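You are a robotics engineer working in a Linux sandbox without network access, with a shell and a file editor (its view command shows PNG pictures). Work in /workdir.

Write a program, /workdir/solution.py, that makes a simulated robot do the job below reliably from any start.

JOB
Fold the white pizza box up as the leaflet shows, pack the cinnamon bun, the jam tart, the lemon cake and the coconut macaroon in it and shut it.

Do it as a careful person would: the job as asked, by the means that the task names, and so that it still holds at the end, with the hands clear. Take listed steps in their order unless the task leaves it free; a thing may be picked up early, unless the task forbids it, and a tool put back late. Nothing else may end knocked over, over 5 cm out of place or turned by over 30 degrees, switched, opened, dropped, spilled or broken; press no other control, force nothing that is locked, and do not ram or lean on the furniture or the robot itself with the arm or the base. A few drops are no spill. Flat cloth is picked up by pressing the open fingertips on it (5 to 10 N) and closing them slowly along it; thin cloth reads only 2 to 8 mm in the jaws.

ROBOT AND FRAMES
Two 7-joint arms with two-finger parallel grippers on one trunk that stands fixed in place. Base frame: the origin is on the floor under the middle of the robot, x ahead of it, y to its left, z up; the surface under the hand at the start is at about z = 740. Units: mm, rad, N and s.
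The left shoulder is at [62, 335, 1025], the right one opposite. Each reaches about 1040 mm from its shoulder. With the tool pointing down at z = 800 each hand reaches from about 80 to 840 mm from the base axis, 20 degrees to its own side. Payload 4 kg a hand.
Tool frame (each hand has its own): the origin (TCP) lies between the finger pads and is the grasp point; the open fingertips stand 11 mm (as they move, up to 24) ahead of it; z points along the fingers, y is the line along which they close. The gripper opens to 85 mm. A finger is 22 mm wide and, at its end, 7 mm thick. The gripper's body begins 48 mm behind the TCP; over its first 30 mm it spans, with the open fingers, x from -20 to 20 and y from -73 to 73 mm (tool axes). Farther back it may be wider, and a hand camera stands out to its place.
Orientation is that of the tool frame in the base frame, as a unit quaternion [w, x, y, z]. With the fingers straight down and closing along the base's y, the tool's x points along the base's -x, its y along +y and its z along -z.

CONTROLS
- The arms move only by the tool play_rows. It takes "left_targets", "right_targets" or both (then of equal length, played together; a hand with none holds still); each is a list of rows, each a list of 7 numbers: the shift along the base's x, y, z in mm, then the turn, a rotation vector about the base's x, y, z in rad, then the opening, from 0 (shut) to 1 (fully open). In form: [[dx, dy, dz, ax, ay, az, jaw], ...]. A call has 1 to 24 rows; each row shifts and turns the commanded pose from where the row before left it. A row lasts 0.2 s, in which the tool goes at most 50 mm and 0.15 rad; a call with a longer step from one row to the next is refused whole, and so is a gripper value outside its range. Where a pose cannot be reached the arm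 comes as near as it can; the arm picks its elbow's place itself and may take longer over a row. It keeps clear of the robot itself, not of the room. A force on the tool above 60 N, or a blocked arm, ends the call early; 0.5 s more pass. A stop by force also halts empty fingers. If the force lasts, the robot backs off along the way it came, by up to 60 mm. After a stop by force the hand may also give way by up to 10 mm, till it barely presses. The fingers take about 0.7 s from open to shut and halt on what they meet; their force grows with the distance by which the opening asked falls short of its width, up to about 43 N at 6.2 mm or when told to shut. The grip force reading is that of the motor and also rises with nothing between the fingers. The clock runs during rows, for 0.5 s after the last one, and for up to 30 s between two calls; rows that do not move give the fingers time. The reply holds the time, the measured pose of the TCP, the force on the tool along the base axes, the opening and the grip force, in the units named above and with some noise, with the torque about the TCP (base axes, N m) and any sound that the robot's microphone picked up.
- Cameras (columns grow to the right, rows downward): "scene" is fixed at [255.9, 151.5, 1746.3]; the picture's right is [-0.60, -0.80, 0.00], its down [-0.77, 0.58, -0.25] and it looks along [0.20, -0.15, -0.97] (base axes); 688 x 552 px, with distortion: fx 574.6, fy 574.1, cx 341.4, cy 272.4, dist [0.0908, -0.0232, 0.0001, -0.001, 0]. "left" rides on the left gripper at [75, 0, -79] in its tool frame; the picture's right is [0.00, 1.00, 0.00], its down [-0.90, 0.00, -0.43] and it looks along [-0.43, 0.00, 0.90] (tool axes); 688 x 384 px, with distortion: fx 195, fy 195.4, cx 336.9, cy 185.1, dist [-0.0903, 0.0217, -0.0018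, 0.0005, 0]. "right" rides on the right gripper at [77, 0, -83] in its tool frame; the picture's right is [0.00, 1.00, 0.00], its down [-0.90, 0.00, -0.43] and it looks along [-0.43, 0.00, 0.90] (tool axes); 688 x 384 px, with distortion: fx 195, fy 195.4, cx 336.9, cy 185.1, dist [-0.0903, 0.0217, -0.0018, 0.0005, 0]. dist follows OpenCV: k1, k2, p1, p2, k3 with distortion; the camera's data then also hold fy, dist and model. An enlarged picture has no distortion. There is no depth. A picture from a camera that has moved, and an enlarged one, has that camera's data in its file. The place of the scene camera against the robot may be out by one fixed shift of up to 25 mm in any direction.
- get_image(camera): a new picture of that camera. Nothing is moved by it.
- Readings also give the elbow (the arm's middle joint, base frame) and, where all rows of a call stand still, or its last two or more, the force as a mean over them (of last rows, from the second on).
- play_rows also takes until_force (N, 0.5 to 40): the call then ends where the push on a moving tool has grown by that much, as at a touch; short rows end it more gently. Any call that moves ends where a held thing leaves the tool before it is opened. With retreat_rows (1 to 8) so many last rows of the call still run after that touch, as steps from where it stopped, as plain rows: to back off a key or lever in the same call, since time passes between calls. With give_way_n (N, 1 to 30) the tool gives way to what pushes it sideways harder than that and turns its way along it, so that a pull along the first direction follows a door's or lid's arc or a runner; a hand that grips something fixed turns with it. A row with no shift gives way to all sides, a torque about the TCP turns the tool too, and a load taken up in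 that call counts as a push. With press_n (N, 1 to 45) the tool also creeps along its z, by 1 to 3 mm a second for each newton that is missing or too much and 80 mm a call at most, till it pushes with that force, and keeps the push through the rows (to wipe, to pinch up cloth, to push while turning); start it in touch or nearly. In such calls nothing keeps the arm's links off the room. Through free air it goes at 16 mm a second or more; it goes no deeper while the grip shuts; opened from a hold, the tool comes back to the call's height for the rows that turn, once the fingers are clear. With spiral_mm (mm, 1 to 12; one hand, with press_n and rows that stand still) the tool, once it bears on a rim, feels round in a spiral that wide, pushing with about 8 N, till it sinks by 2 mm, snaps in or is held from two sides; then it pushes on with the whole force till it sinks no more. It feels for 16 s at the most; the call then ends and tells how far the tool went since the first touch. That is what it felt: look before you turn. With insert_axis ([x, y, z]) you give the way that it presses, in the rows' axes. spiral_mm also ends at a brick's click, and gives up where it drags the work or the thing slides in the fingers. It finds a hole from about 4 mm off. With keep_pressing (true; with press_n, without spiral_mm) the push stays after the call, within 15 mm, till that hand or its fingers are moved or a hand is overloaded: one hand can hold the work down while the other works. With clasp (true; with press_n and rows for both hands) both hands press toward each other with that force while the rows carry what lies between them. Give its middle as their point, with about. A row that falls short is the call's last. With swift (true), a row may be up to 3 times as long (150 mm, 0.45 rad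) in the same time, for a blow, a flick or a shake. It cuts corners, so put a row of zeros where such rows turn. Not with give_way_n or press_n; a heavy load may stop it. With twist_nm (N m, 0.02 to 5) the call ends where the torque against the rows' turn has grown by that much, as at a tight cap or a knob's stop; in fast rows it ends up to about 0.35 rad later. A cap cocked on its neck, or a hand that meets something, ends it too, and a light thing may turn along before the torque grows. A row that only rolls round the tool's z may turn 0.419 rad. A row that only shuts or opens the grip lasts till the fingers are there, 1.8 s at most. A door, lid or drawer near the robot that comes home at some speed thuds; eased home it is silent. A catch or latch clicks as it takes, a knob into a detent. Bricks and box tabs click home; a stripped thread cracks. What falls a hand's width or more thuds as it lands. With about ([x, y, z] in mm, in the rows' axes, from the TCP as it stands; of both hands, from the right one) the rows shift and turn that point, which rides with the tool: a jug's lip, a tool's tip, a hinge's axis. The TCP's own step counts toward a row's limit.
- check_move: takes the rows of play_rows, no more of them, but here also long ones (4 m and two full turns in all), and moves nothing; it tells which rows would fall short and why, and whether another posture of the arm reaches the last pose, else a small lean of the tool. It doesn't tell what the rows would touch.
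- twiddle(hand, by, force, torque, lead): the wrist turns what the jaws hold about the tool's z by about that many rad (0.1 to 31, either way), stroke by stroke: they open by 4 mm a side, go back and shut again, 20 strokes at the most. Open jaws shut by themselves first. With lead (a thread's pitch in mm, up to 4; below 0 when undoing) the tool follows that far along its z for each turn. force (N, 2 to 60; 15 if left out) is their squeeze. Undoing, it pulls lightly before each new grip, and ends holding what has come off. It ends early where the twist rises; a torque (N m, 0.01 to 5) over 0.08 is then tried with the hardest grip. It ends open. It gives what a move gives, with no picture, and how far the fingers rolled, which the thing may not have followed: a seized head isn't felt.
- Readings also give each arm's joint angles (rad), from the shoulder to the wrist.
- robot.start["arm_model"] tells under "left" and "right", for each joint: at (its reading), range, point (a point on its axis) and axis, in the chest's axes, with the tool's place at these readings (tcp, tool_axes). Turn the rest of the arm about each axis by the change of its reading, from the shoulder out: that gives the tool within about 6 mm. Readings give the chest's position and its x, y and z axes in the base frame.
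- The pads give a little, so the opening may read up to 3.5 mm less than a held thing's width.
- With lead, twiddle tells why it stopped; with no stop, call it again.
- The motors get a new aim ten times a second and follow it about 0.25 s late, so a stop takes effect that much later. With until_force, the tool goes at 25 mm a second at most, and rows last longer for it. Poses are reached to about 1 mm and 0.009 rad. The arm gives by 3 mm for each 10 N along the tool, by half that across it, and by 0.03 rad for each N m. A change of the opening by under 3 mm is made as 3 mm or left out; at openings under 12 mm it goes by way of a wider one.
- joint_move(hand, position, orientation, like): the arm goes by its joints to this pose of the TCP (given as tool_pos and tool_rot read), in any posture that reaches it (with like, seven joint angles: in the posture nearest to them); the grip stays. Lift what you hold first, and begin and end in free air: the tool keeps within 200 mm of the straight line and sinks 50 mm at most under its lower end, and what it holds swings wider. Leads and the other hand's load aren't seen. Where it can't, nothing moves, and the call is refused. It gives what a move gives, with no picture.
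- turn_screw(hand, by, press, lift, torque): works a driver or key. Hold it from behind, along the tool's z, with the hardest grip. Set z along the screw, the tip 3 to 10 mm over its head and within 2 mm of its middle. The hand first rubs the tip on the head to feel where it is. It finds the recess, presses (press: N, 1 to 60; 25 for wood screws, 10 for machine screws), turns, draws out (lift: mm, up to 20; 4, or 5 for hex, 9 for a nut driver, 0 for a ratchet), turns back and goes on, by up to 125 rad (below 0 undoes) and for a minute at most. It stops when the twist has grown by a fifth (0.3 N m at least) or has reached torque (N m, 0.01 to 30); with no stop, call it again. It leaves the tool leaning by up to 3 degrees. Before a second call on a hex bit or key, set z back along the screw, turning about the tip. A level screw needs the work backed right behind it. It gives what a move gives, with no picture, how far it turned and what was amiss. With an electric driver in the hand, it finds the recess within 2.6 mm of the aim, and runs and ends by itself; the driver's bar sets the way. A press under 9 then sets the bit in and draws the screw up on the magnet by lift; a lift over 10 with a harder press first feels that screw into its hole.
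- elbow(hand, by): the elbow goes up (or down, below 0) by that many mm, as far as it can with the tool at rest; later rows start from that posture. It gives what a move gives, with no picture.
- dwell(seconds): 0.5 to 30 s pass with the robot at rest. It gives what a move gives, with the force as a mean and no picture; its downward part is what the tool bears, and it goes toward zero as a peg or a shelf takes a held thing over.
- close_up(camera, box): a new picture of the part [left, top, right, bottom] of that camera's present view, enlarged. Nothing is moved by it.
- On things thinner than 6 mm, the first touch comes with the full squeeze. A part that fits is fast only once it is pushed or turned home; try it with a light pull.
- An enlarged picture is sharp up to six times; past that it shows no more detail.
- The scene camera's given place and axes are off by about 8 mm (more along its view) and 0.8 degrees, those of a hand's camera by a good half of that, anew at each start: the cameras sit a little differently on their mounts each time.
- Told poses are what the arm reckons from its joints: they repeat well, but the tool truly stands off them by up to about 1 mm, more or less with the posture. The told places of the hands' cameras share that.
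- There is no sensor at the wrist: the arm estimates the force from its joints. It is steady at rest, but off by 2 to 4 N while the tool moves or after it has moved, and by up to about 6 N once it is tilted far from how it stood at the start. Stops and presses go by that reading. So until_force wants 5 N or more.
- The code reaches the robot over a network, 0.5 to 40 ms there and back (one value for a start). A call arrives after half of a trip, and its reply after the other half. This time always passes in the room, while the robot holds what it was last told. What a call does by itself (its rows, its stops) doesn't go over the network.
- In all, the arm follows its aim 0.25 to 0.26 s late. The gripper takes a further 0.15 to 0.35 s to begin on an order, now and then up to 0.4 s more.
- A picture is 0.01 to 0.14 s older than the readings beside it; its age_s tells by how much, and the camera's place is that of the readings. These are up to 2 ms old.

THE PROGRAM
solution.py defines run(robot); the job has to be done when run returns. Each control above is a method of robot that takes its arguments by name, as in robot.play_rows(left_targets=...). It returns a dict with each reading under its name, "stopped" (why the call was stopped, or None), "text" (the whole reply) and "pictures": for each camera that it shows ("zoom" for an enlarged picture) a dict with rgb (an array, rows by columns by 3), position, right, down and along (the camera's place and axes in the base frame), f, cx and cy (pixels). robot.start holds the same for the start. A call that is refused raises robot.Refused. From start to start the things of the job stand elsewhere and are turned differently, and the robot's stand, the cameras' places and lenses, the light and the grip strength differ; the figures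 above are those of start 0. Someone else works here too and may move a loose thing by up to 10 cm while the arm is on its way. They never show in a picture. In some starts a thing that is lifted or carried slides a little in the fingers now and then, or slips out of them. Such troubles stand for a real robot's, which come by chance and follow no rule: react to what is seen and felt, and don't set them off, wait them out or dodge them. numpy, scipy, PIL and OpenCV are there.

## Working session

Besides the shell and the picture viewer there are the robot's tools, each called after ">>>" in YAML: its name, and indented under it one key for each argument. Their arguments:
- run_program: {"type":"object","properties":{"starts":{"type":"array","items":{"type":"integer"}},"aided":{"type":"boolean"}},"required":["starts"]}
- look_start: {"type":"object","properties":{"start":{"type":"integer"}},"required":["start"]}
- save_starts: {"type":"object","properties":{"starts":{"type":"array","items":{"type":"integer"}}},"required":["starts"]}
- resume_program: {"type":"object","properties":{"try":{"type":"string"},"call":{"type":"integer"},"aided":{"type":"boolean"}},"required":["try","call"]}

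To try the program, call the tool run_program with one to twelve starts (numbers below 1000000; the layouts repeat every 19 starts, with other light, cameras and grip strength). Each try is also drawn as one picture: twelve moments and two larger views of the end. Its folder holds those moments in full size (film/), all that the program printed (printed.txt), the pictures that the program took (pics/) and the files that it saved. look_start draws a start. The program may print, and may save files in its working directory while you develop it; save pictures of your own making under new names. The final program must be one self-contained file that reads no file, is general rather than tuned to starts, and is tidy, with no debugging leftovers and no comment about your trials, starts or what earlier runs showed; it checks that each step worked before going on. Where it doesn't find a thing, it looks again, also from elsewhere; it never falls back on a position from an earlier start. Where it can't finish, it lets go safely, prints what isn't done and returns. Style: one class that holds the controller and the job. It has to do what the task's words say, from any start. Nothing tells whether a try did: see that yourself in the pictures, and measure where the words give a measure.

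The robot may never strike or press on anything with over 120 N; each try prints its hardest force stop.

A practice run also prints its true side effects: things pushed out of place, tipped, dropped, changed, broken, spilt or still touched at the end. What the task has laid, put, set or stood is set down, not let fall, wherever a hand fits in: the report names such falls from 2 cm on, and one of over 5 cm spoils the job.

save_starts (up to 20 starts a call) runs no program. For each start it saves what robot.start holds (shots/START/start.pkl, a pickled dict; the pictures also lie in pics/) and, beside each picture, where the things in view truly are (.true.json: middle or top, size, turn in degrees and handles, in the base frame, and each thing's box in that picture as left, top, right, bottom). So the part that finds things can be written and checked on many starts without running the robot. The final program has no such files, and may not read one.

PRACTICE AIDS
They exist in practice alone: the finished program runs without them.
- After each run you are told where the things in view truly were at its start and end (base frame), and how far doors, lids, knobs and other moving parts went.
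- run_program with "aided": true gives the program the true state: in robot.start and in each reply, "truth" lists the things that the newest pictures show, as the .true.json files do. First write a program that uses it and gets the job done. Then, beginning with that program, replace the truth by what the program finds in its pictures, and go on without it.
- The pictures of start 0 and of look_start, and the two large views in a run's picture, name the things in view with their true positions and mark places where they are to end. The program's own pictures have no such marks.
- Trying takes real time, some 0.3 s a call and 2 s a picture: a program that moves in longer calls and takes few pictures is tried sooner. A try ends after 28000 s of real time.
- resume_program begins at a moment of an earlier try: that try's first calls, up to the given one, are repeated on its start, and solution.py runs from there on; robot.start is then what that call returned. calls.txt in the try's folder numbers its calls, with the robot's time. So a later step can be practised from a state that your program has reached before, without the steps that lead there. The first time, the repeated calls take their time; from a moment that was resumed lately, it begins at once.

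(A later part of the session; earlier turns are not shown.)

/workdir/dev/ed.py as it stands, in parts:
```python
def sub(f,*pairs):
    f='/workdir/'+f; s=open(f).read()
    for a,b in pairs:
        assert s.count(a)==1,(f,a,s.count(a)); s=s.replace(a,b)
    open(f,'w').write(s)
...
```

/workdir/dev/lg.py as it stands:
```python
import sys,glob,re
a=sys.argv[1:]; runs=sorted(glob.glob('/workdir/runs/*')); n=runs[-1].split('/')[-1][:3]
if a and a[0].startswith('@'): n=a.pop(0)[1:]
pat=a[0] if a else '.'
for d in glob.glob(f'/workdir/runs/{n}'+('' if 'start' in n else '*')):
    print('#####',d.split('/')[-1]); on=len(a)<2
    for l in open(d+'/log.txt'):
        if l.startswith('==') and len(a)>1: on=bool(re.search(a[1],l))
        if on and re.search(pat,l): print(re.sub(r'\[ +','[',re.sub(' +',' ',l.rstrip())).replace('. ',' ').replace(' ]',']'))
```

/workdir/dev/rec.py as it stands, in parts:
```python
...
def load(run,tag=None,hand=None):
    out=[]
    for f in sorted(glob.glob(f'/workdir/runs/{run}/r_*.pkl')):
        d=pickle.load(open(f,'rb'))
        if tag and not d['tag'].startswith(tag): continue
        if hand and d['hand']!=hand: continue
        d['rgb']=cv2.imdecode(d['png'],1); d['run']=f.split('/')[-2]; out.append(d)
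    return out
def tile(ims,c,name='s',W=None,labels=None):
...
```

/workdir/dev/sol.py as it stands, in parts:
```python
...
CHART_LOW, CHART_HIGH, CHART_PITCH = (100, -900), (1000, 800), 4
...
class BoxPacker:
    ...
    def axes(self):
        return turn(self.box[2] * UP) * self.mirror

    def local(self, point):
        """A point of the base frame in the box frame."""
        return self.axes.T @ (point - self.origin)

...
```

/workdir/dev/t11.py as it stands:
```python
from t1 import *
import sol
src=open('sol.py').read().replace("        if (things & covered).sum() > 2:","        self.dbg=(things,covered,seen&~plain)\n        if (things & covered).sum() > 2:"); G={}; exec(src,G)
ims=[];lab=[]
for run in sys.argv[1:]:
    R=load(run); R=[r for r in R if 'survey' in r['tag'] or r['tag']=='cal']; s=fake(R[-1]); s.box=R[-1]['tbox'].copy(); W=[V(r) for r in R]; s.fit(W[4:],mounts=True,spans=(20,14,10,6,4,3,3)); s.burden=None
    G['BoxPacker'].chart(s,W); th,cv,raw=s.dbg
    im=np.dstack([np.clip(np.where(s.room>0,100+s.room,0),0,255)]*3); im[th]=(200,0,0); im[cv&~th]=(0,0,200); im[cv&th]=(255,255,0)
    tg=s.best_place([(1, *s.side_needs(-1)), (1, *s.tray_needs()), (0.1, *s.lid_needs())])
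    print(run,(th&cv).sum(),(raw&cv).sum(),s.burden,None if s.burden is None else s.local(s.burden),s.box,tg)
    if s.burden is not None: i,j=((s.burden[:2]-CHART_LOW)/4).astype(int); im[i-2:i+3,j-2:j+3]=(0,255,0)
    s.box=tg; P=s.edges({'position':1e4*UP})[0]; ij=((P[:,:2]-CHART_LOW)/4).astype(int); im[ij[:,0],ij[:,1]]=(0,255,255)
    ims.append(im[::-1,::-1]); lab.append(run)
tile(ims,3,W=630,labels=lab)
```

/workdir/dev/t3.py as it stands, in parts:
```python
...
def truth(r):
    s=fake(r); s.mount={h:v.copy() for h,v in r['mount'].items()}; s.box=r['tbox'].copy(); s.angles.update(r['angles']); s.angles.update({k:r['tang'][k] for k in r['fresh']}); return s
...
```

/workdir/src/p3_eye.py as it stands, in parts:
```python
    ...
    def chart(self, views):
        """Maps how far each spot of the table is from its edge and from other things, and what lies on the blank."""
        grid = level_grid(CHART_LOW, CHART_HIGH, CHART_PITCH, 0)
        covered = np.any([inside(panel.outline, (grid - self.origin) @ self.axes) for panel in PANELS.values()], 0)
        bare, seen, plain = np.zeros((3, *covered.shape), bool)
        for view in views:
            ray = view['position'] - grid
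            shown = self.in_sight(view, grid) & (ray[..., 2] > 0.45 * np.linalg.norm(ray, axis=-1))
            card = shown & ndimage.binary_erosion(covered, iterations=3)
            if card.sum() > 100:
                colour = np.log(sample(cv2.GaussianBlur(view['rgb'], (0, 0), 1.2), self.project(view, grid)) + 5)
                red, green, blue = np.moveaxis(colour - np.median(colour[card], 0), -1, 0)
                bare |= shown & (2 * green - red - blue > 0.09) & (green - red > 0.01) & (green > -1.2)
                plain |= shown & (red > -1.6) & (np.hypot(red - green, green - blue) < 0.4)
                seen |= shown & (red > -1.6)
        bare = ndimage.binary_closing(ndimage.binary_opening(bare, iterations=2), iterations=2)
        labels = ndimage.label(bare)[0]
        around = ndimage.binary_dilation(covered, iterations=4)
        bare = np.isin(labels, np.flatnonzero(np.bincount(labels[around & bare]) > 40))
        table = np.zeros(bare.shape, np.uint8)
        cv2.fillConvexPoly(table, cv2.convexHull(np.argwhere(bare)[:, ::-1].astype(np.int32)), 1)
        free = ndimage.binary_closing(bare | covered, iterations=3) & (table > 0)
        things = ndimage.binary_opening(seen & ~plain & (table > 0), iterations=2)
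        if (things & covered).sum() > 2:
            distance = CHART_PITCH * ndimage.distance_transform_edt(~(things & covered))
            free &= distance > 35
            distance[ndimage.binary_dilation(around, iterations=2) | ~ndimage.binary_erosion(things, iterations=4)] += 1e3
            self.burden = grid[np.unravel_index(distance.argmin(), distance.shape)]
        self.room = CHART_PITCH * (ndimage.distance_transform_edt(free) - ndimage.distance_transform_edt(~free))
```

```bash
cd /workdir/dev && ls ../runs | tail -40 | tr '\n' ' '; python3 t11.py 042_start14 042_start3 042_start15 042_start8 042_start1 042_start12 && cat rec.py t1.py t3.py t8.py
```

```text
027_start12 028_start12 029_start12 030_start12 031_start12 032_start12 033_start15 033_start16 033_start17 033_start18 033_start3 033_start4 033_start7 033_start8 034_start16 034_start18 034_start3 034_start8 035_start18 035_start3 035_start8 036_start18 037_start18 038_start18 039_start18 040_start12 040_start15 040_start16 040_start18 040_start3 040_start8 041_start8 042_start1 042_start12 042_start14 042_start15 042_start16 042_start18 042_start3 042_start8 042_start14 0 0 None None [ 611.04 -271.09  205.35] [ 531.04 -201.09  183.  ]
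042_start3 0 0 None None [ 498.5  -278.2   176.94] [ 418.5 -248.2  189. ]
042_start15 28 31 [ 788. -600.  740.] [-55.59 343.95   0.  ] [ 619.19 -295.21  199.8 ] [ 479.19 -275.21  183.  ]
042_start8 0 0 None None [ 619.51 -272.45  158.46] [ 539.51 -232.45  192.  ]
042_start1 0 0 None None [ 403.12 -196.27  186.96] [ 453.12 -216.27  183.  ]
042_start12 0 0 None None [518.54  -2.8  194.23] [ 488.54 -102.8   180.  ]
import glob,pickle,cv2,numpy as np,sys,time
np.set_printoptions(precision=2,suppress=True,linewidth=200)
def load(run,tag=None,hand=None):
    out=[]
    for f in sorted(glob.glob(f'/workdir/runs/{run}/r_*.pkl')):
        d=pickle.load(open(f,'rb'))
        if tag and not d['tag'].startswith(tag): continue
        if hand and d['hand']!=hand: continue
        d['rgb']=cv2.imdecode(d['png'],1); d['run']=f.split('/')[-2]; out.append(d)
    return out
def tile(ims,c,name='s',W=None,labels=None):
    W=W or min(ims[0].shape[1],1900//c); H=int(W*max(i.shape[0]/i.shape[1] for i in ims)); o=[]
    for j,im in enumerate(ims):
        if im.ndim==2: im=np.dstack([im]*3)
        k=min(W/im.shape[1],H/im.shape[0]); im=cv2.resize(np.ascontiguousarray(im[:,:,::-1]).astype(np.uint8),None,fx=k,fy=k,interpolation=cv2.INTER_AREA)[:H,:W]
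        z=np.zeros((H,W,3),np.uint8); z[:im.shape[0],:im.shape[1]]=im
        if labels: cv2.putText(z,str(labels[j]),(4,H-6),0,.5,(0,255,255),1)
        o.append(z)
    while len(o)%c: o.append(o[0]*0)
    cv2.imwrite(f'/workdir/pics/{name}.png',np.vstack([np.hstack(o[i:i+c]) for i in range(0,len(o),c)]))
from rec import *
from sol import *
def fake(r):
    s=BoxPacker.__new__(BoxPacker); s.mount={h:np.zeros(6) for h in SHOULDER}; s.fore=r['fore']; s.aft='left' if s.fore=='right' else 'right'
    s.angles={n:0. for n,p in PANELS.items() if p.parent}; s.box=np.array([450.,-150,180]); return s
def V(r): return BoxPacker.view_of(r['hand'],r,r['tools'])
if __name__=='__main__':
  ims=[]
  for st in (3,4,7,8,15,16,17,18):
    R=load(f'033_start{st}'); s=fake(R[-1]); W=[V(r) for r in R]; t=time.time()
    sc=s.search(W[:4],(250,-450),(730,250),np.arange(0,360,2.5)); b0=s.box.copy(); t1=time.time()-t
    q=s.fit(W[4:],mounts=True,spans=(14,10,6,4,3,3))
    print(st,round(sc,2),b0-R[-1]['tbox'],s.box-R[-1]['tbox'],np.array(q),s.mount['left'],s.mount['right'],round(t1,1),round(time.time()-t,1))
    b=s.box.copy(); o=[]
    for w in W[4:]:
        s.box=b.copy(); s.fit([w]); o.append(s.box-b)
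    print('    ',abs(np.array(o)).max(0)); s.box=b
    s.chart(W); ims.append(np.clip(np.where(s.room>0,100+s.room,0),0,255)[::-1,::-1])
  tile(ims,4)
from t1 import *
SH={'front':'FW','top':'WT','inner':'IW','back':'BW','lid':'LID','flap':'FL'}
for sd in(1,-1):
    for k,h in(('side','S'),('front ear','FE'),('back ear','BE'),('wing','W')): SH[k,sd]='nf'[sd<0]+h
def truth(r):
    s=fake(r); s.mount={h:v.copy() for h,v in r['mount'].items()}; s.box=r['tbox'].copy(); s.angles.update(r['angles']); s.angles.update({k:r['tang'][k] for k in r['fresh']}); return s
def overlay(s,v,k=1):
    im=cv2.resize(v['rgb'],None,fx=k,fy=k).astype(np.uint8).copy()
    e=s.edges_shown(v)
    for p,q in zip(e.pixels,s.agreement(v)): cv2.circle(im,tuple(((p+.5)*k-.5).round().astype(int)),1,(0,0,255) if q>.5 else (255,0,0),-1)
    return im
if __name__=='__main__':
  for r in load(sys.argv[1],'look'):
    s=truth(r); v=V(r); a0=s.agreement(v); A=dict(s.angles); t=time.time(); s.fit([v]); a=s.agreement(v)
    print(r['n'],r['hand'][0],r['tag'][-18:],len(a),f'{a0.mean():.2f} {a.mean():.2f}',(s.axes.T@[*(s.box-r['tbox'])[:2],0])[:2].round(1),f"{wrapped(s.box[2]-r['tbox'][2]):.1f}",' '.join(f'{SH[k]}{s.angles[k]-A[k]:+.0f}' for k in A if abs(s.angles[k]-A[k])>1.5))
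def zoom(r,x,y,s=None,w=210,h=130,k=4):
    s=s or truth(r); v=V(r); im=cv2.resize(r['rgb'][y:y+h,x:x+w],None,fx=k,fy=k,interpolation=cv2.INTER_CUBIC)
    e=s.edges_shown(v)
    for p,n in zip(e.pixels,e.numbers): cv2.circle(im,tuple(((p-[x,y]+.5)*k-.5).round().astype(int)),1,(0,0,255) if EDGE_CREASE[n] else (255,0,0),-1)
    return im
from t3 import *
run=sys.argv[1]; R=load(run); s=fake(R[9]); s.box=R[9]['tbox'].copy(); s.fit([V(r) for r in R[4:10]],mounts=True,spans=(20,14,10,6,4,3,3)); M=s.mount
rng=np.random.default_rng(0)
for r in R:
    if not r['tag'].startswith('look'): continue
    s=truth(r); s.mount=M; v=V(r); A=dict(s.angles); o=''
    for off in ((0,0,0),rng.normal(size=3)*[3,3,1],rng.normal(size=3)*[10,10,3],np.clip(rng.normal(size=3),-1.5,1.5)*[50,50,12]):
        s.box=r['tbox']+off; s.angles=dict(A); t=time.time(); ok=s.settle([v])
        d=s.box-r['tbox']; o+=f" |{'' if ok else 'NO '}{s.share([v]):.2f} {np.linalg.norm(d[:2]):.1f} {wrapped(d[2]):.1f}"
    print(r['n'],r['hand'][0],r['tag'][-18:],o,f'{time.time()-t:.1f}s')
```

View /workdir/pics/s.png

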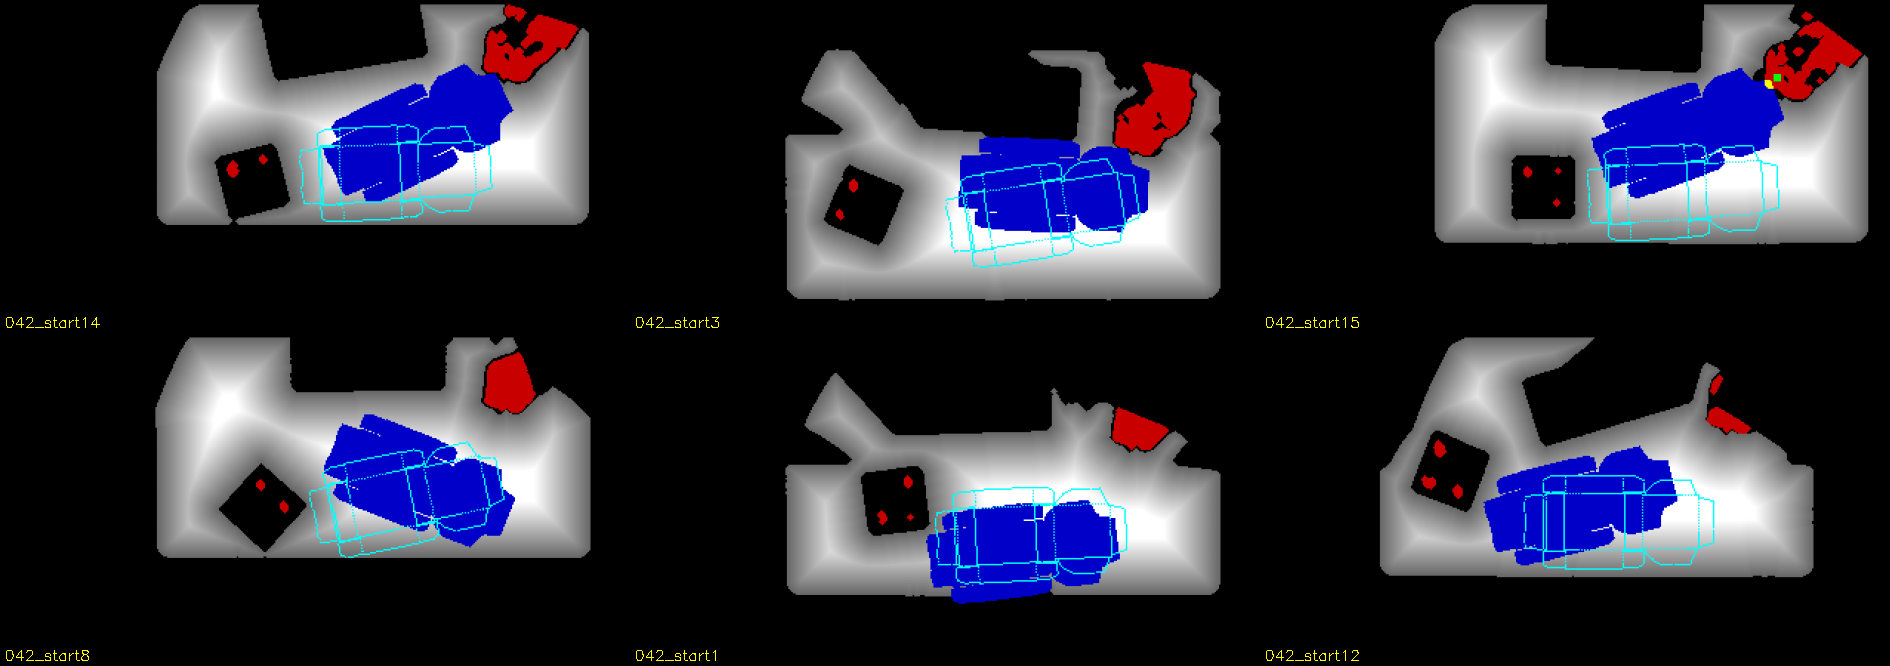

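```bash
cd /workdir && python3 - <<'E'
import sys; sys.path.insert(0,'dev')
from ed import *
sub('src/p3_eye.py',("""        things = ndimage.binary_opening(seen & ~plain & (table > 0), iterations=2)
        if (things & covered).sum() > 2:
            distance = CHART_PITCH * ndimage.distance_transform_edt(~(things & covered))
""","""        labels = ndimage.label(ndimage.binary_opening(seen & ~plain & (table > 0), iterations=2))[0]
        things = (labels > 0) & (np.bincount(labels.ravel())[labels] > 300)
        if (things & around).any():
            distance = CHART_PITCH * ndimage.distance_transform_edt(~(things & around))
"""))
sub('dev/t11.py',('replace("        if (things & covered).sum() > 2:","        self.dbg=(things,covered,seen&~plain)\\n        if (things & covered).sum() > 2:")','replace("        if (things & around).any():","        self.dbg=(things,covered,seen&~plain)\\n        if (things & around).any():")'),
("print(run,","print(run,'gap',4*ndimage.distance_transform_edt(~cv)[th].min() if th.any() else None,th.sum(),"))
E
cat dev/ed.py; cat src/p[0-6]*.py > dev/sol.py; cd dev; python3 t11.py 042_start14 042_start3 042_start15 040_start15 040_start3 035_start3 033_start7 042_start16 042_start18
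```

```text
def sub(f,*pairs):
    f='/workdir/'+f; s=open(f).read()
    for a,b in pairs:
        assert s.count(a)==1,(f,a,s.count(a)); s=s.replace(a,b)
    open(f,'w').write(s)
def between(f,a,b,new):
    f='/workdir/'+f; s=open(f).read(); i=s.index(a); j=s.index(b,i) if b else len(s); open(f,'w').write(s[:i]+new+s[j:])
042_start14 gap 4.0 1442 0 0 [ 804. -564.  740.] [-48.95 347.33   0.  ] [ 611.04 -271.09  205.35] [ 531.04 -201.09  183.  ]
042_start3 gap 4.0 1948 0 0 [ 604. -564.  740.] [-120.61  279.76    0.  ] [ 498.5  -278.2   176.94] [ 428.5 -148.2  183. ]
042_start15 gap 0.0 1467 28 31 [ 768. -612.  740.] [-32.71 348.47   0.  ] [ 619.19 -295.21  199.8 ] [ 479.19 -275.21  183.  ]
040_start15 gap 0.0 1467 28 32 [ 768. -612.  740.] [-32.86 348.5    0.  ] [ 619.08 -295.21  199.79] [ 479.08 -275.21  183.  ]
040_start3 gap 4.0 1941 0 0 [ 604. -564.  740.] [-120.58  279.65    0.  ] [ 498.55 -278.3   176.93] [ 428.55 -148.3   183.  ]
035_start3 gap 4.0 769 0 0 [ 604. -564.  740.] [-120.57  279.29    0.  ] [ 498.74 -278.59  176.89] [ 428.74 -148.59  183.  ]
033_start7 gap 22.627416997969522 1061 0 0 None None [ 368.42 -205.56  213.68] [ 428.42 -205.56  186.  ]
042_start16 gap 82.46211251235322 1113 0 0 None None [ 327.37 -186.46  205.77] [ 387.37 -206.46  198.  ]
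042_start18 gap 168.04761230080004 722 0 0 None None [ 381.76 -202.54   11.23] [ 411.76 -172.54    9.  ]
```

View /workdir/pics/s.png

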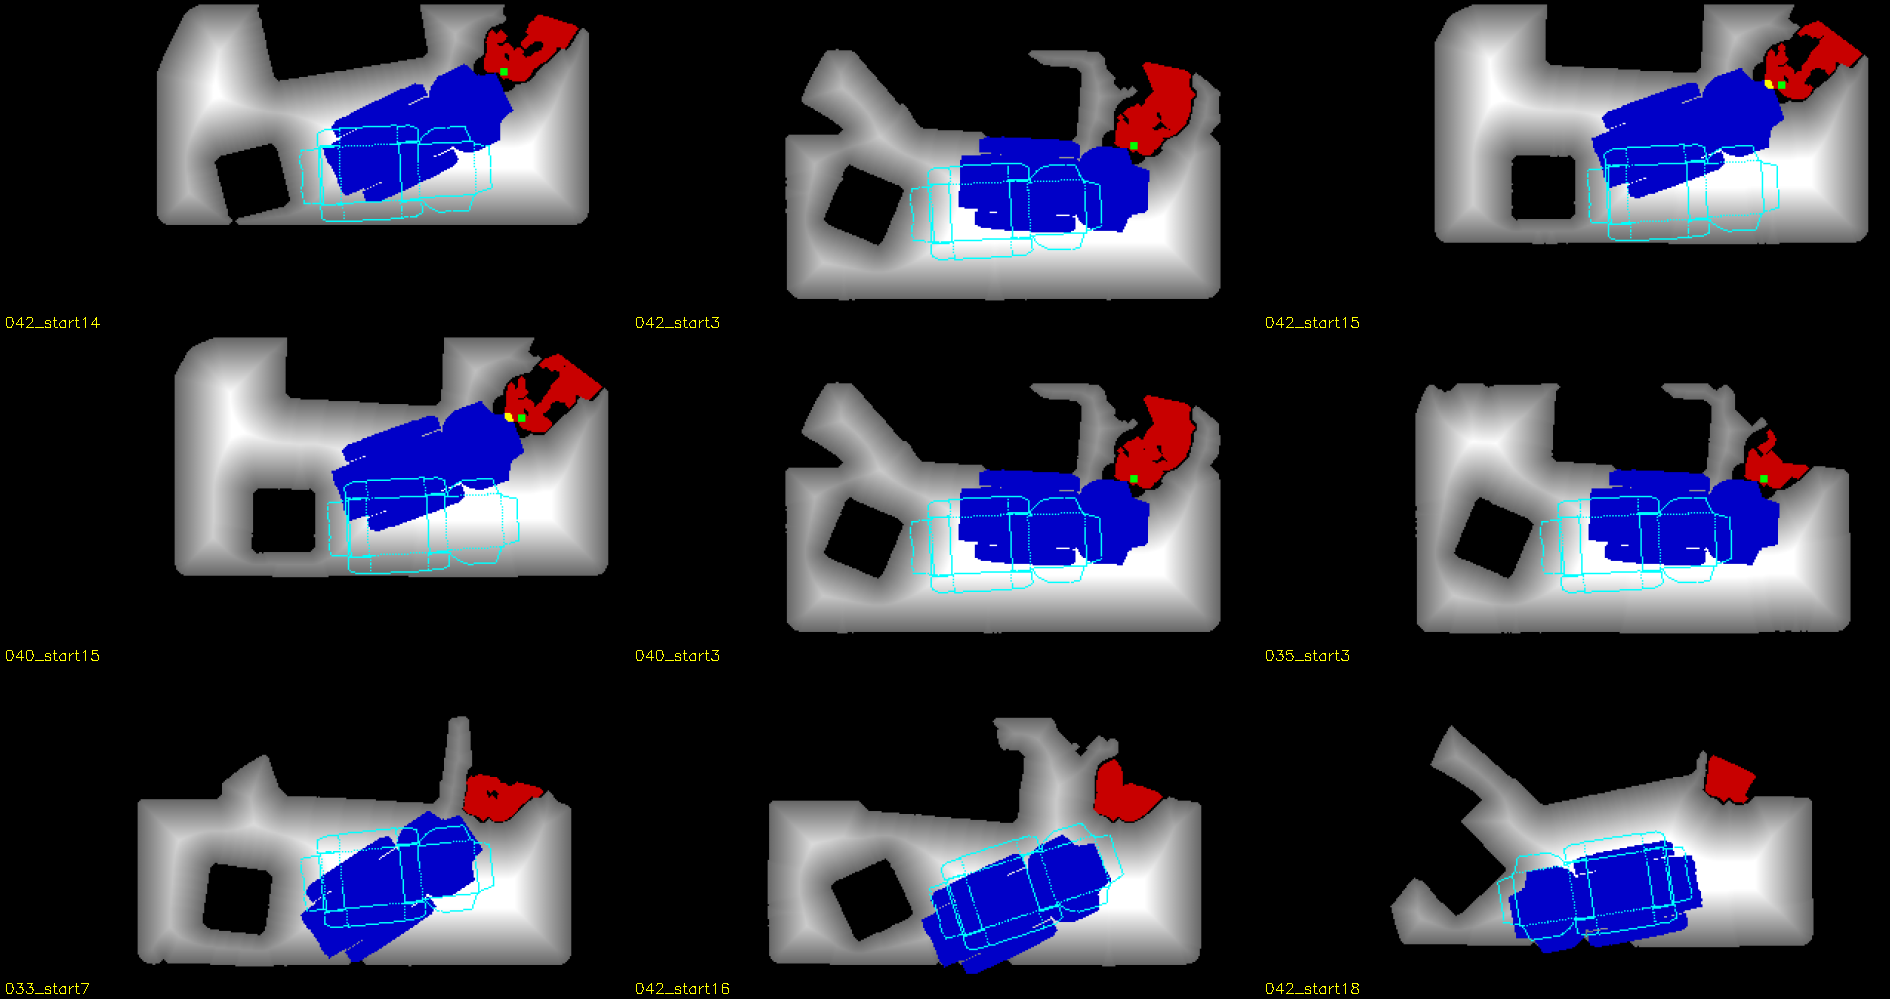

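```bash
cd /workdir && python3 dev/lg.py @042_start18 . fold_front | cut -c1-260 | head -60; python3 dev/lg.py @042_start8 . fold_front | cut -c1-220 | head -60
```

```text
##### 042_start18
== fold_front call 169 t 309.7
172 see take_end 0.81 mv0 err(-0.3,0.0,-0.1)
176 push l[2.1 31.5 6.7] P[0 -4 -32] r[-2.7 -154.5 4] P[0 14 -4] w58.0/7.5 box(0.3,0.1,0.0) fFE89
 |0 r45 N14 T-4 |4 r45 N16 T0 |10 r44 N14 T1 |15 r44 N14 T3 |20 r44 N15 T4 |30 r45 N14 T5 |39 r45 N16 T5 |50 r46 N15 T5 |61 r46 N15 T5
187 see lift_edge 0.81 mv1 err(-0.2,-0.8,0.0)
189 scoop r[-2 -140 13.1] P[0 -5 -1] w2.7/34.9 box(0.2,0.7,0.0) FW4 WT10 IW44
190 hoist r[-3 -77.5 71.7] P[-2 12 3] w3.2/35.0 box(-0.2,1.5,-0.1 tilt2) FW91 WT-1 IW-1 BW2 nS90 nFE93 fFE94
 ! 192 play_rows ['stages', 'fold_front', 'raise_front'] ['stopped in row 3 (left hand): the force on the tool passed its limit at 60 N (the readings are from after the stop); the commanded pose is now the measured one']
195 see raise_front 0.68 mv3 FW=50 IW=14 err(-0.1,-0.2,0.0)
198 over r[3 -69.8 65.4] P[1 0 -2] box(0.1,19.0,0.2) FW88 WT3 IW23 BW0 nFE90 fS91 fFE90
199 over r[3.6 -66.5 58.5] P[-2 2 -10] box(0.1,19.2,0.2) FW90 WT10 IW32
200 over r[2.9 -67.1 55] P[-2 3 -23] box(0.1,19.2,0.2) WT17 IW34
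201 down r[1.3 -45 50.8] P[-6 2 -40] box(-0.9,38.2,0.2) WT48 IW27 nFE102 fFE102
206 see crease_inner NOT-OK 0.26 mv0 FW=52 IW=25 err(0.6,-38.7,0.0) IW+26 BAD
209 see hold 0.74 mv1 err(0.1,-0.7,0.0)
212 hold l[-0.9 30.6 7.2] P[-2 1 -22] box(-0.1,0.6,-0.0) FW52 WT26 IW20 nFE86 fFE89
215 hook r[1 -68.9 63.5] P[1 -1 -2] w46.4/0.4 box(-0.2,1.0,0.2) FW88 nS88 nFE89
216 roll r[1.9 -62.4 46.9] P[-2 0 -3] w43.5/1.2 box(-0.2,1.1,0.2) FW90 WT48 IW38
217 roll r[1.1 -67 32.8] P[-1 1 -3] w29.6/1.0 box(-0.2,1.1,0.2) WT91
218 roll r[0.5 -72.4 27.1] P[0 1 -8] w19.2/4.0 box(-0.2,1.1,0.2) WT98 IW58 nS90
219 deep r[-0.4 -71.5 21.6] P[-3 -1 -21] w20.7/10.7 box(-0.2,1.1,0.2)
222 squeezed r[-0.5 -72.9 21.1] P[-1 -5 -17] w19.2/41.1 box(-0.2,1.0,0.2) WT93 IW68
225 cage r[-41.2 -78.5 15] P[-6 -1 -6] w9.5/23.8 box(-2.3,-1.1,1.4) WT71 IW109
228 press l[42.4 -84.9 65.1] P[-3 -1 -1] r[-44.5 -79 14.8] P[0 0 -4] w9.2/23.2 box(-7.2,-0.9,0.2)
229 press l[42.9 -83.2 58.7] P[-2 1 -2] r[-44.4 -79 14.8] P[0 0 -5] w9.2/23.5 box(-7.2,-0.9,0.2)
230 press l[43.1 -82.1 57] P[-2 -1 -6] r[-44.4 -78.9 14.8] P[0 0 -4] w9.2/23.2 box(-7.2,-0.9,0.2)
231 press l[43.1 -81.7 56.6] P[-2 -1 -11] r[-44.4 -78.9 14.8] P[0 0 -4] w9.2/23.7 box(-7.0,-0.9,0.4)
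232 press l[43.1 -81.2 55.9] P[-2 -2 -15] r[-44.4 -78.9 14.8] P[0 0 -4] w9.2/23.6 box(-7.0,-0.9,0.4)
238 see fold_front 0.91 mv6 FW=89 err(0.1,-0.1,0.0)
242 slid [424.5 -172.4 -0.3] [404.5 -212.4 0] r[20.9 -119.1 20.5] P[0 -2 -1] w9.5/26.7 box(19.5,-40.8,0.4) WT76 IW105
245 see slide_box 0.87 mv1 err(0.4,-0.2,0.1)
##### 042_start8
== fold_front call 207 t 348.4
210 see take_end 0.82 mv0 err(-0.2,-0.1,0.0)
214 push l[-1.8 -154.4 3.5] P[0 15 -4] w58.3/8.8 r[0.6 30.2 6] P[-1 -5 -33] box(0.2,0.3,-0.0) fFE88
 |-0 r45 N15 T-5 |1 r45 N15 T-1 |6 r44 N17 T-0 |13 r45 N14 T1 |20 r44 N15 T2 |29 r44 N14 T4 |42 r45 N15 T5 |56 r46 N14 T5 |68 r47 N12 T4
225 see lift_edge 0.79 mv1 err(-0.1,0.5,0.0)
227 scoop l[-0.1 -142.2 14.1] P[0 -6 -1] w3.2/31.5 box(0.1,-0.4,0.0) FW4 WT8 IW47
228 hoist l[0 -80.3 68.6] P[-1 10 7] w2.9/32.0 box(0.3,-0.6,-0.0 tilt1) FW91 WT-1 IW1 nFE98 fFE105
233 see raise_front 0.81 mv0 FW=52 IW=14 err(-0.3,-0.4,0.1) IW-2
236 over l[-0.5 -73.4 65.7] P[1 2 -2] box(0.3,0.4,-0.2) WT10 IW42 nFE91 fFE90
237 over l[-0.4 -68.5 59.7] P[0 2 -8] box(0.3,0.4,-0.2) WT24 IW53 nFE92 fS90 fFE94
238 over l[-0.5 -65.9 54.4] P[0 -1 -10] box(0.3,0.5,-0.1) WT47 nFE95 fFE92
239 down l[0 -45.9 36.1] P[2 0 -5] box(0.3,0.5,-0.1) WT52 IW76 fFE95
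244 see crease_inner 0.83 mv1 FW=51 IW=24 err(-0.1,0.4,0.1)
247 hook l[-1.1 -71.6 60.5] P[0 1 0] w46.4/0.0 box(0.0,-0.5,-0.0) FW86 WT29 IW43 nFE89 fFE89
248 roll l[-0.5 -64.1 44.6] P[-1 1 -1] w43.6/0.7 box(-0.0,-0.5,-0.1) FW89 WT38 IW55
249 roll l[-1.8 -68.7 31.6] P[-1 1 -5] w29.2/2.0 box(0.0,-0.4,-0.0) FW90 WT49 IW86 nS85 nFE93
 ! 250 play_rows ['stages', 'fold_front', 'roll_inner'] ['stopped in row 4 (left hand): the held thing left the tool; the commanded pose is now the measured one']
252 roll l[0.4 -71.3 25.3] P[-3 2 -3] w24.8/5.5 box(-0.6,-0.2,0.3) WT44 IW105 nFE90
 ! 253 play_rows ['stages', 'fold_front', 'roll_inner'] ['stopped in row 4 (left hand): the held thing left the tool; the commanded pose is now the measured one']
255 deep l[-0.7 -72.7 13.7] P[0 0 -2] w20.5/1.8 box(-0.7,0.5,0.1) WT49 IW114 nS87
258 squeezed l[0 -79.2 12.1] P[-1 1 0] w10.1/9.5 box(0.0,-1.1,-0.1) WT56 IW122
261 cage l[-44 -79.5 12.7] P[-1 2 1] w9.4/12.2 box(-39.2,-1.3,0.3) WT58 nBE90
264 press l[-44.7 -79.4 13] P[-2 -1 1] w9.4/12.5 r[41.4 -82 66.1] P[0 1 -3] box(-39.7,-1.0,0.0) WT60 IW120
265 press l[-44.7 -79.4 13] P[-2 -1 1] w9.4/13.1 r[43.7 -81 59.7] P[0 0 -3] box(-39.7,-1.0,0.0)
266 press l[-44.7 -79.4 13.1] P[-2 -1 1] w9.4/12.9 r[45.2 -80.4 55.5] P[0 1 -3] box(-39.7,-1.0,0.0)
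267 press l[-44.6 -79.3 13.2] P[-1 -1 1] w9.4/12.1 r[46.1 -79.6 50.4] P[0 1 -5] box(-39.8,-0.7,0.1)
268 press l[-44.6 -79.4 12.8] P[-2 -1 1] w9.4/12.5 r[47.5 -80 48.5] P[0 1 -8] box(-39.8,-0.7,0.1)
274 see fold_front 0.88 mv40 FW=51 err(0.1,-0.4,0.2) FW-2 nBE+6
277 see hold 0.82 mv1 err(-0.4,0.4,0.1) nBE+6
280 hold r[-0.8 32.9 5.7] P[-1 0 -24] box(0.4,-0.4,-0.1) FW52 WT34 IW72 nS84 nFE87 fFE88
283 hook l[0.9 -69.9 63.8] P[1 1 0] w45.7/0.0 box(0.5,-0.4,0.0) FW89 nFE90 fFE90
284 roll l[1.5 -63.9 47.2] P[0 3 1] w43.2/1.1 box(0.5,-0.2,0.1)
285 roll l[0.2 -68.5 32.7] P[1 1 -2] w30.2/1.3 box(0.3,-0.1,0.2) WT40 IW93 nFE92
286 roll l[0.7 -72.7 30.5] P[-1 4 -8] w22.0/9.2 box(0.3,-0.2,0.2) IW107 nFE90
 ! 287 play_rows ['stages', 'fold_front', 'roll_inner'] ['stopped in row 4 (left hand): the held thing left the tool; the commanded pose is now the measured one']
289 deep l[-1.1 -73.2 14.6] P[-3 3 -3] w20.2/3.1 box(-0.2,0.3,-0.1) WT50 IW112 nS87
292 squeezed l[-1.1 -78.3 12] P[0 2 0] w9.7/7.5 box(-0.1,-0.2,0.0) WT58 IW121
295 cage l[-45.8 -80.4 12.7] P[1 2 2] w10.8/20.8 box(-3.2,-3.4,-0.9) WT56
298 press l[-46 -78.6 12.7] P[0 1 2] w9.4/16.8 r[37.3 -81.4 76.7] P[-1 0 -3] box(-4.6,-0.7,-0.4 tilt4) WT60 BW-2
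299 press l[-46 -78.6 12.7] P[0 1 2] w9.4/16.4 r[39.1 -79.9 70.8] P[1 0 -3] box(-4.6,-0.7,-0.4 tilt4)
300 press l[-46 -78.6 12.7] P[0 1 2] w9.4/16.1 r[40 -79.9 66.8] P[0 2 -3] box(-4.6,-0.7,-0.4 tilt4)
301 press l[-46 -78.6 12.7] P[0 1 2] w9.4/16.2 r[41.8 -79.1 61.6] P[0 1 -4] box(-4.8,-0.7,-0.3 tilt4)
302 press l[-46 -78.6 12.6] P[0 1 2] w9.4/16.4 r[42.7 -78.8 59.3] P[1 2 -4] box(-4.8,-0.7,-0.3 tilt4)
308 see fold_front NOT-OK 0.03 mv0 FW=51 err(-39.3,-4.7,-0.9) FW-18 IW-11 BAD
310 see hold NOT-OK 0.07 mv0 err(-0.2,0.6,0.2) nBE+6 BAD
313 hold r[-4.6 34.5 18.4] P[0 0 -5] box(0.1,-6.1,-0.1 tilt41) FW42 WT-5 IW128 BW35 nS90 nFE87
316 hook l[-1 -69.6 62.7] P[-2 0 1] w45.7/0.0 box(7.7,38.4,1.8) FW46 WT14 IW74 BW10 nS84 fFE87 fBE84
317 roll l[-1.9 -62.7 47.4] P[1 1 -1] w42.8/0.3 box(7.7,38.4,1.7) FW49 WT19 IW93
 ! 318 play_rows ['stages', 'fold_front', 'roll_inner'] ['stopped in row 7 (left hand): the held thing left the tool; the commanded pose is now the measured one']
320 roll l[-2.3 -64.5 38] P[1 0 -10] w32.4/1.6 box(7.8,38.2,1.1 tilt8) FW33 WT23 IW104 nS91
321 roll l[0.3 -72.3 23] P[0 2 -1] w20.5/0.1 box(8.7,40.6,1.4) FW17 WT31 IW128 BW6 nS84
322 deep l[0 -72.7 11.5] P[2 1 -2] w20.5/0.0 box(8.1,44.7,1.4) FW5 IW141
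325 squeezed l[0 -77.4 11.8] P[1 0 -1] w8.6/0.1 box(8.1,44.5,1.4) FW-0 WT28 IW138
328 cage l[-45.1 -77.4 12.9] P[0 0 -2] w6.1/0.1 box(-19.5,51.0,-6.8) WT24 IW129
331 press l[-45.3 -78.3 12.8] P[0 0 -2] w5.8/0.1 r[37.2 -80 76.6] P[-2 2 -2] box(-19.5,51.0,-6.8)
332 press l[-45.3 -78.3 12.8] P[0 0 -2] w5.8/0.0 r[39.1 -78.9 70] P[-1 0 -4] box(-19.5,51.0,-6.8)
333 press l[-45.3 -78.3 12.8] P[0 0 -2] w5.8/0.0 r[40.7 -79 65.5] P[-2 0 -1] box(-19.5,51.0,-6.8)
334 press l[-45.3 -78.3 12.8] P[0 0 -2] w5.8/0.2 r[42 -77.6 61.5] P[1 -1 -4] box(-19.5,51.0,-6.8)
335 press l[-45.3 -78.3 12.8] P[0 0 -2] w5.8/0.0 r[43.7 -77.8 58] P[-1 0 -3] box(-19.5,51.0,-6.8)
```

```bash
cd /workdir/runs/042_start18 && ls | grep -v pkl; ls film; sed -n '188,196p' calls.txt | cut -c1-400; cd /workdir; python3 dev/lg.py @042 'stopped|reach|refused' | cut -c1-200 | grep -v "left the tool"; grep -h "left the tool" runs/042*/log.txt | sed 's/.*play_rows//; s/row [0-9]*//' | cut -c1-90 | sort | uniq -c
```

```text
calls.txt
film
film.png
log.txt
pics
printed.txt
solution.py
00_0s.png
01_31s.png
02_57s.png
03_82s.png
04_107s.png
05_135s.png
06_169s.png
07_215s.png
08_275s.png
09_326s.png
10_414s.png
11_506s.png
188 334.8 s play_rows
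189 338.6 s play_rows
190 342.4 s play_rows
191 346.9 s dwell
192 347.9 s play_rows
193 349.2 s play_rows
194 349.6 s get_image
195 349.9 s get_image
196 355.0 s play_rows
##### 042_start8
##### 042_start16
 ! 398 play_rows ['pack_all', 'pack', 'pick'] ["stopped in row 14 (left hand): the force on the tool changed by as much as was asked; the commanded pose now lies on the row's line, as far along as the
 ! 417 play_rows ['pack_all', 'pack', 'pick'] ["stopped in row 15 (left hand): the force on the tool changed by as much as was asked; the commanded pose now lies on the row's line, as far along as the
 ! 438 play_rows ['pack_all', 'pack', 'pick'] ["stopped in row 15 (left hand): the force on the tool changed by as much as was asked; the commanded pose now lies on the row's line, as far along as the
 ! 457 play_rows ['pack_all', 'pack', 'pick'] ["stopped in row 14 (left hand): the force on the tool changed by as much as was asked; the commanded pose now lies on the row's line, as far along as the
 ! 470 play_rows ['pack_all', 'pack', 'pick'] ["stopped in row 15 (left hand): the force on the tool changed by as much as was asked; the commanded pose now lies on the row's line, as far along as the
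##### 042_start12
 ! 371 play_rows ['pack_all', 'pack', 'pick'] ["stopped in row 14 (left hand): the force on the tool changed by as much as was asked; the commanded pose now lies on the row's line, as far along as the
 ! 390 play_rows ['pack_all', 'pack', 'pick'] ["stopped in row 15 (left hand): the force on the tool changed by as much as was asked; the commanded pose now lies on the row's line, as far along as the
 ! 398 play_rows ['pack', 'set_down', 'haul'] ["stopped in row 8 (left hand): the force on the tool changed by as much as was asked; the commanded pose now lies on the row's line, as far along as the 
 ! 418 play_rows ['pack_all', 'pack', 'pick'] ["stopped in row 15 (left hand): the force on the tool changed by as much as was asked; the commanded pose now lies on the row's line, as far along as the
 ! 437 play_rows ['pack_all', 'pack', 'pick'] ["stopped in row 15 (left hand): the force on the tool changed by as much as was asked; the commanded pose now lies on the row's line, as far along as the
##### 042_start18
 ! 192 play_rows ['stages', 'fold_front', 'raise_front'] ['stopped in row 3 (left hand): the force on the tool passed its limit at 60 N (the readings are from after the stop); the commanded pose is no
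##### 042_start1
 ! 298 play_rows ['fold_lid', 'stand_up', 'lift_edge', 'trim'] ['stopped in row 1 (left hand): the arm was blocked; the commanded pose is now the measured one']
 ! 389 play_rows ['pack_all', 'pack', 'pick'] ["stopped in row 15 (left hand): the force on the tool changed by as much as was asked; the commanded pose now lies on the row's line, as far along as the
 ! 400 play_rows ['pack_all', 'pack', 'pick'] ["stopped in row 15 (left hand): the force on the tool changed by as much as was asked; the commanded pose now lies on the row's line, as far along as the
 ! 419 play_rows ['pack_all', 'pack', 'pick'] ["stopped in row 15 (left hand): the force on the tool changed by as much as was asked; the commanded pose now lies on the row's line, as far along as the
 ! 438 play_rows ['pack_all', 'pack', 'pick'] ["stopped in row 15 (left hand): the force on the tool changed by as much as was asked; the commanded pose now lies on the row's line, as far along as the
 ! 457 play_rows ['pack_all', 'pack', 'pick'] ["stopped in row 15 (left hand): the force on the tool changed by as much as was asked; the commanded pose now lies on the row's line, as far along as the
##### 042_start14
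 ! 373 play_rows ['pack_all', 'pack', 'pick'] ["stopped in row 15 (left hand): the force on the tool changed by as much as was asked; the commanded pose now lies on the row's line, as far along as the
 ! 392 play_rows ['pack_all', 'pack', 'pick'] ["stopped in row 14 (left hand): the force on the tool changed by as much as was asked; the commanded pose now lies on the row's line, as far along as the
 ! 400 play_rows ['pack', 'set_down', 'haul'] ["stopped in row 6 (left hand): the force on the tool changed by as much as was asked; the commanded pose now lies on the row's line, as far along as the 
 ! 413 play_rows ['pack_all', 'pack', 'pick'] ["stopped in row 16 (left hand): the force on the tool changed by as much as was asked; the commanded pose now lies on the row's line, as far along as the
 ! 456 play_rows ['pack_all', 'pack', 'pick'] ["stopped in row 14 (left hand): the force on the tool changed by as much as was asked; the commanded pose now lies on the row's line, as far along as the
##### 042_start15
 ! 394 play_rows ['pack_all', 'pack', 'pick'] ["stopped in row 14 (left hand): the force on the tool changed by as much as was asked; the commanded pose now lies on the row's line, as far along as the
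 ! 415 play_rows ['pack_all', 'pack', 'pick'] ["stopped in row 15 (left hand): the force on the tool changed by as much as was asked; the commanded pose now lies on the row's line, as far along as the
 ! 434 play_rows ['pack_all', 'pack', 'pick'] ["stopped in row 15 (left hand): the force on the tool changed by as much as was asked; the commanded pose now lies on the row's line, as far along as the
 ! 455 play_rows ['pack_all', 'pack', 'pick'] ["stopped in row 14 (left hand): the force on the tool changed by as much as was asked; the commanded pose now lies on the row's line, as far along as the
##### 042_start3
 ! 364 play_rows ['pack_all', 'pack', 'pick'] ["stopped in row 14 (left hand): the force on the tool changed by as much as was asked; the commanded pose now lies on the row's line, as far along as the
 ! 383 play_rows ['pack_all', 'pack', 'pick'] ["stopped in row 15 (left hand): the force on the tool changed by as much as was asked; the commanded pose now lies on the row's line, as far along as the
 ! 402 play_rows ['pack_all', 'pack', 'pick'] ["stopped in row 15 (left hand): the force on the tool changed by as much as was asked; the commanded pose now lies on the row's line, as far along as the
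 ! 421 play_rows ['pack_all', 'pack', 'pick'] ["stopped in row 15 (left hand): the force on the tool changed by as much as was asked; the commanded pose now lies on the row's line, as far along as the
      1  ['pack', 'find_pastry', 'look_down_on'] ['stopped in  (left hand): the held thing left th
      3  ['pack', 'pick', 'haul'] ['stopped in  (left hand): the held thing left the tool; the com
      3  ['pack_all', 'pack', 'pick'] ['stopped in  (left hand): the held thing left the tool; the
      4  ['stages', 'fold_front', 'roll_inner'] ['stopped in  (left hand): the held thing left the
```

```bash
cd /workdir/dev && python3 - <<'E'
from t3 import *
R=[r for r in load('042_start18') if 186<=r['n']<=195]
for r in R:
    s=truth(r); print(r['n'],r['hand'],[(h,s.local(np.array(v[0])),s.axes.T@v[1][:,2],s.axes.T@v[1][:,0]) for h,v in r['tools'].items()])
f=cv2.imread('../runs/042_start18/film/09_326s.png')[:,:,::-1]
tile([r['rgb'] for r in R]+[f],3)
E
```

```text
186 left [('left', array([ 1.85, 41.53, 28.9 ]), array([-0.01, -0.42, -0.91]), array([-0.01,  0.91, -0.42])), ('right', array([  -3.13, -174.93,   76.9 ]), array([-0.  ,  0.14, -0.99]), array([-1., -0.,  0.]))]
187 right [('left', array([ 1.85, 41.53, 28.9 ]), array([-0.01, -0.42, -0.91]), array([-0.01,  0.91, -0.42])), ('right', array([  -3.13, -174.93,   76.9 ]), array([-0.  ,  0.14, -0.99]), array([-1., -0.,  0.]))]
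194 left [('left', array([ 1.82, 40.09, 29.4 ]), array([-0.01, -0.42, -0.91]), array([-0.01,  0.91, -0.42])), ('right', array([   2.11, -123.02,  174.  ]), array([ 0.01, -0.  , -1.  ]), array([-1.  ,  0.  , -0.01]))]
195 right [('left', array([ 1.82, 40.09, 29.4 ]), array([-0.01, -0.42, -0.91]), array([-0.01,  0.91, -0.42])), ('right', array([   2.11, -123.02,  174.  ]), array([ 0.01, -0.  , -1.  ]), array([-1.  ,  0.  , -0.01]))]
```

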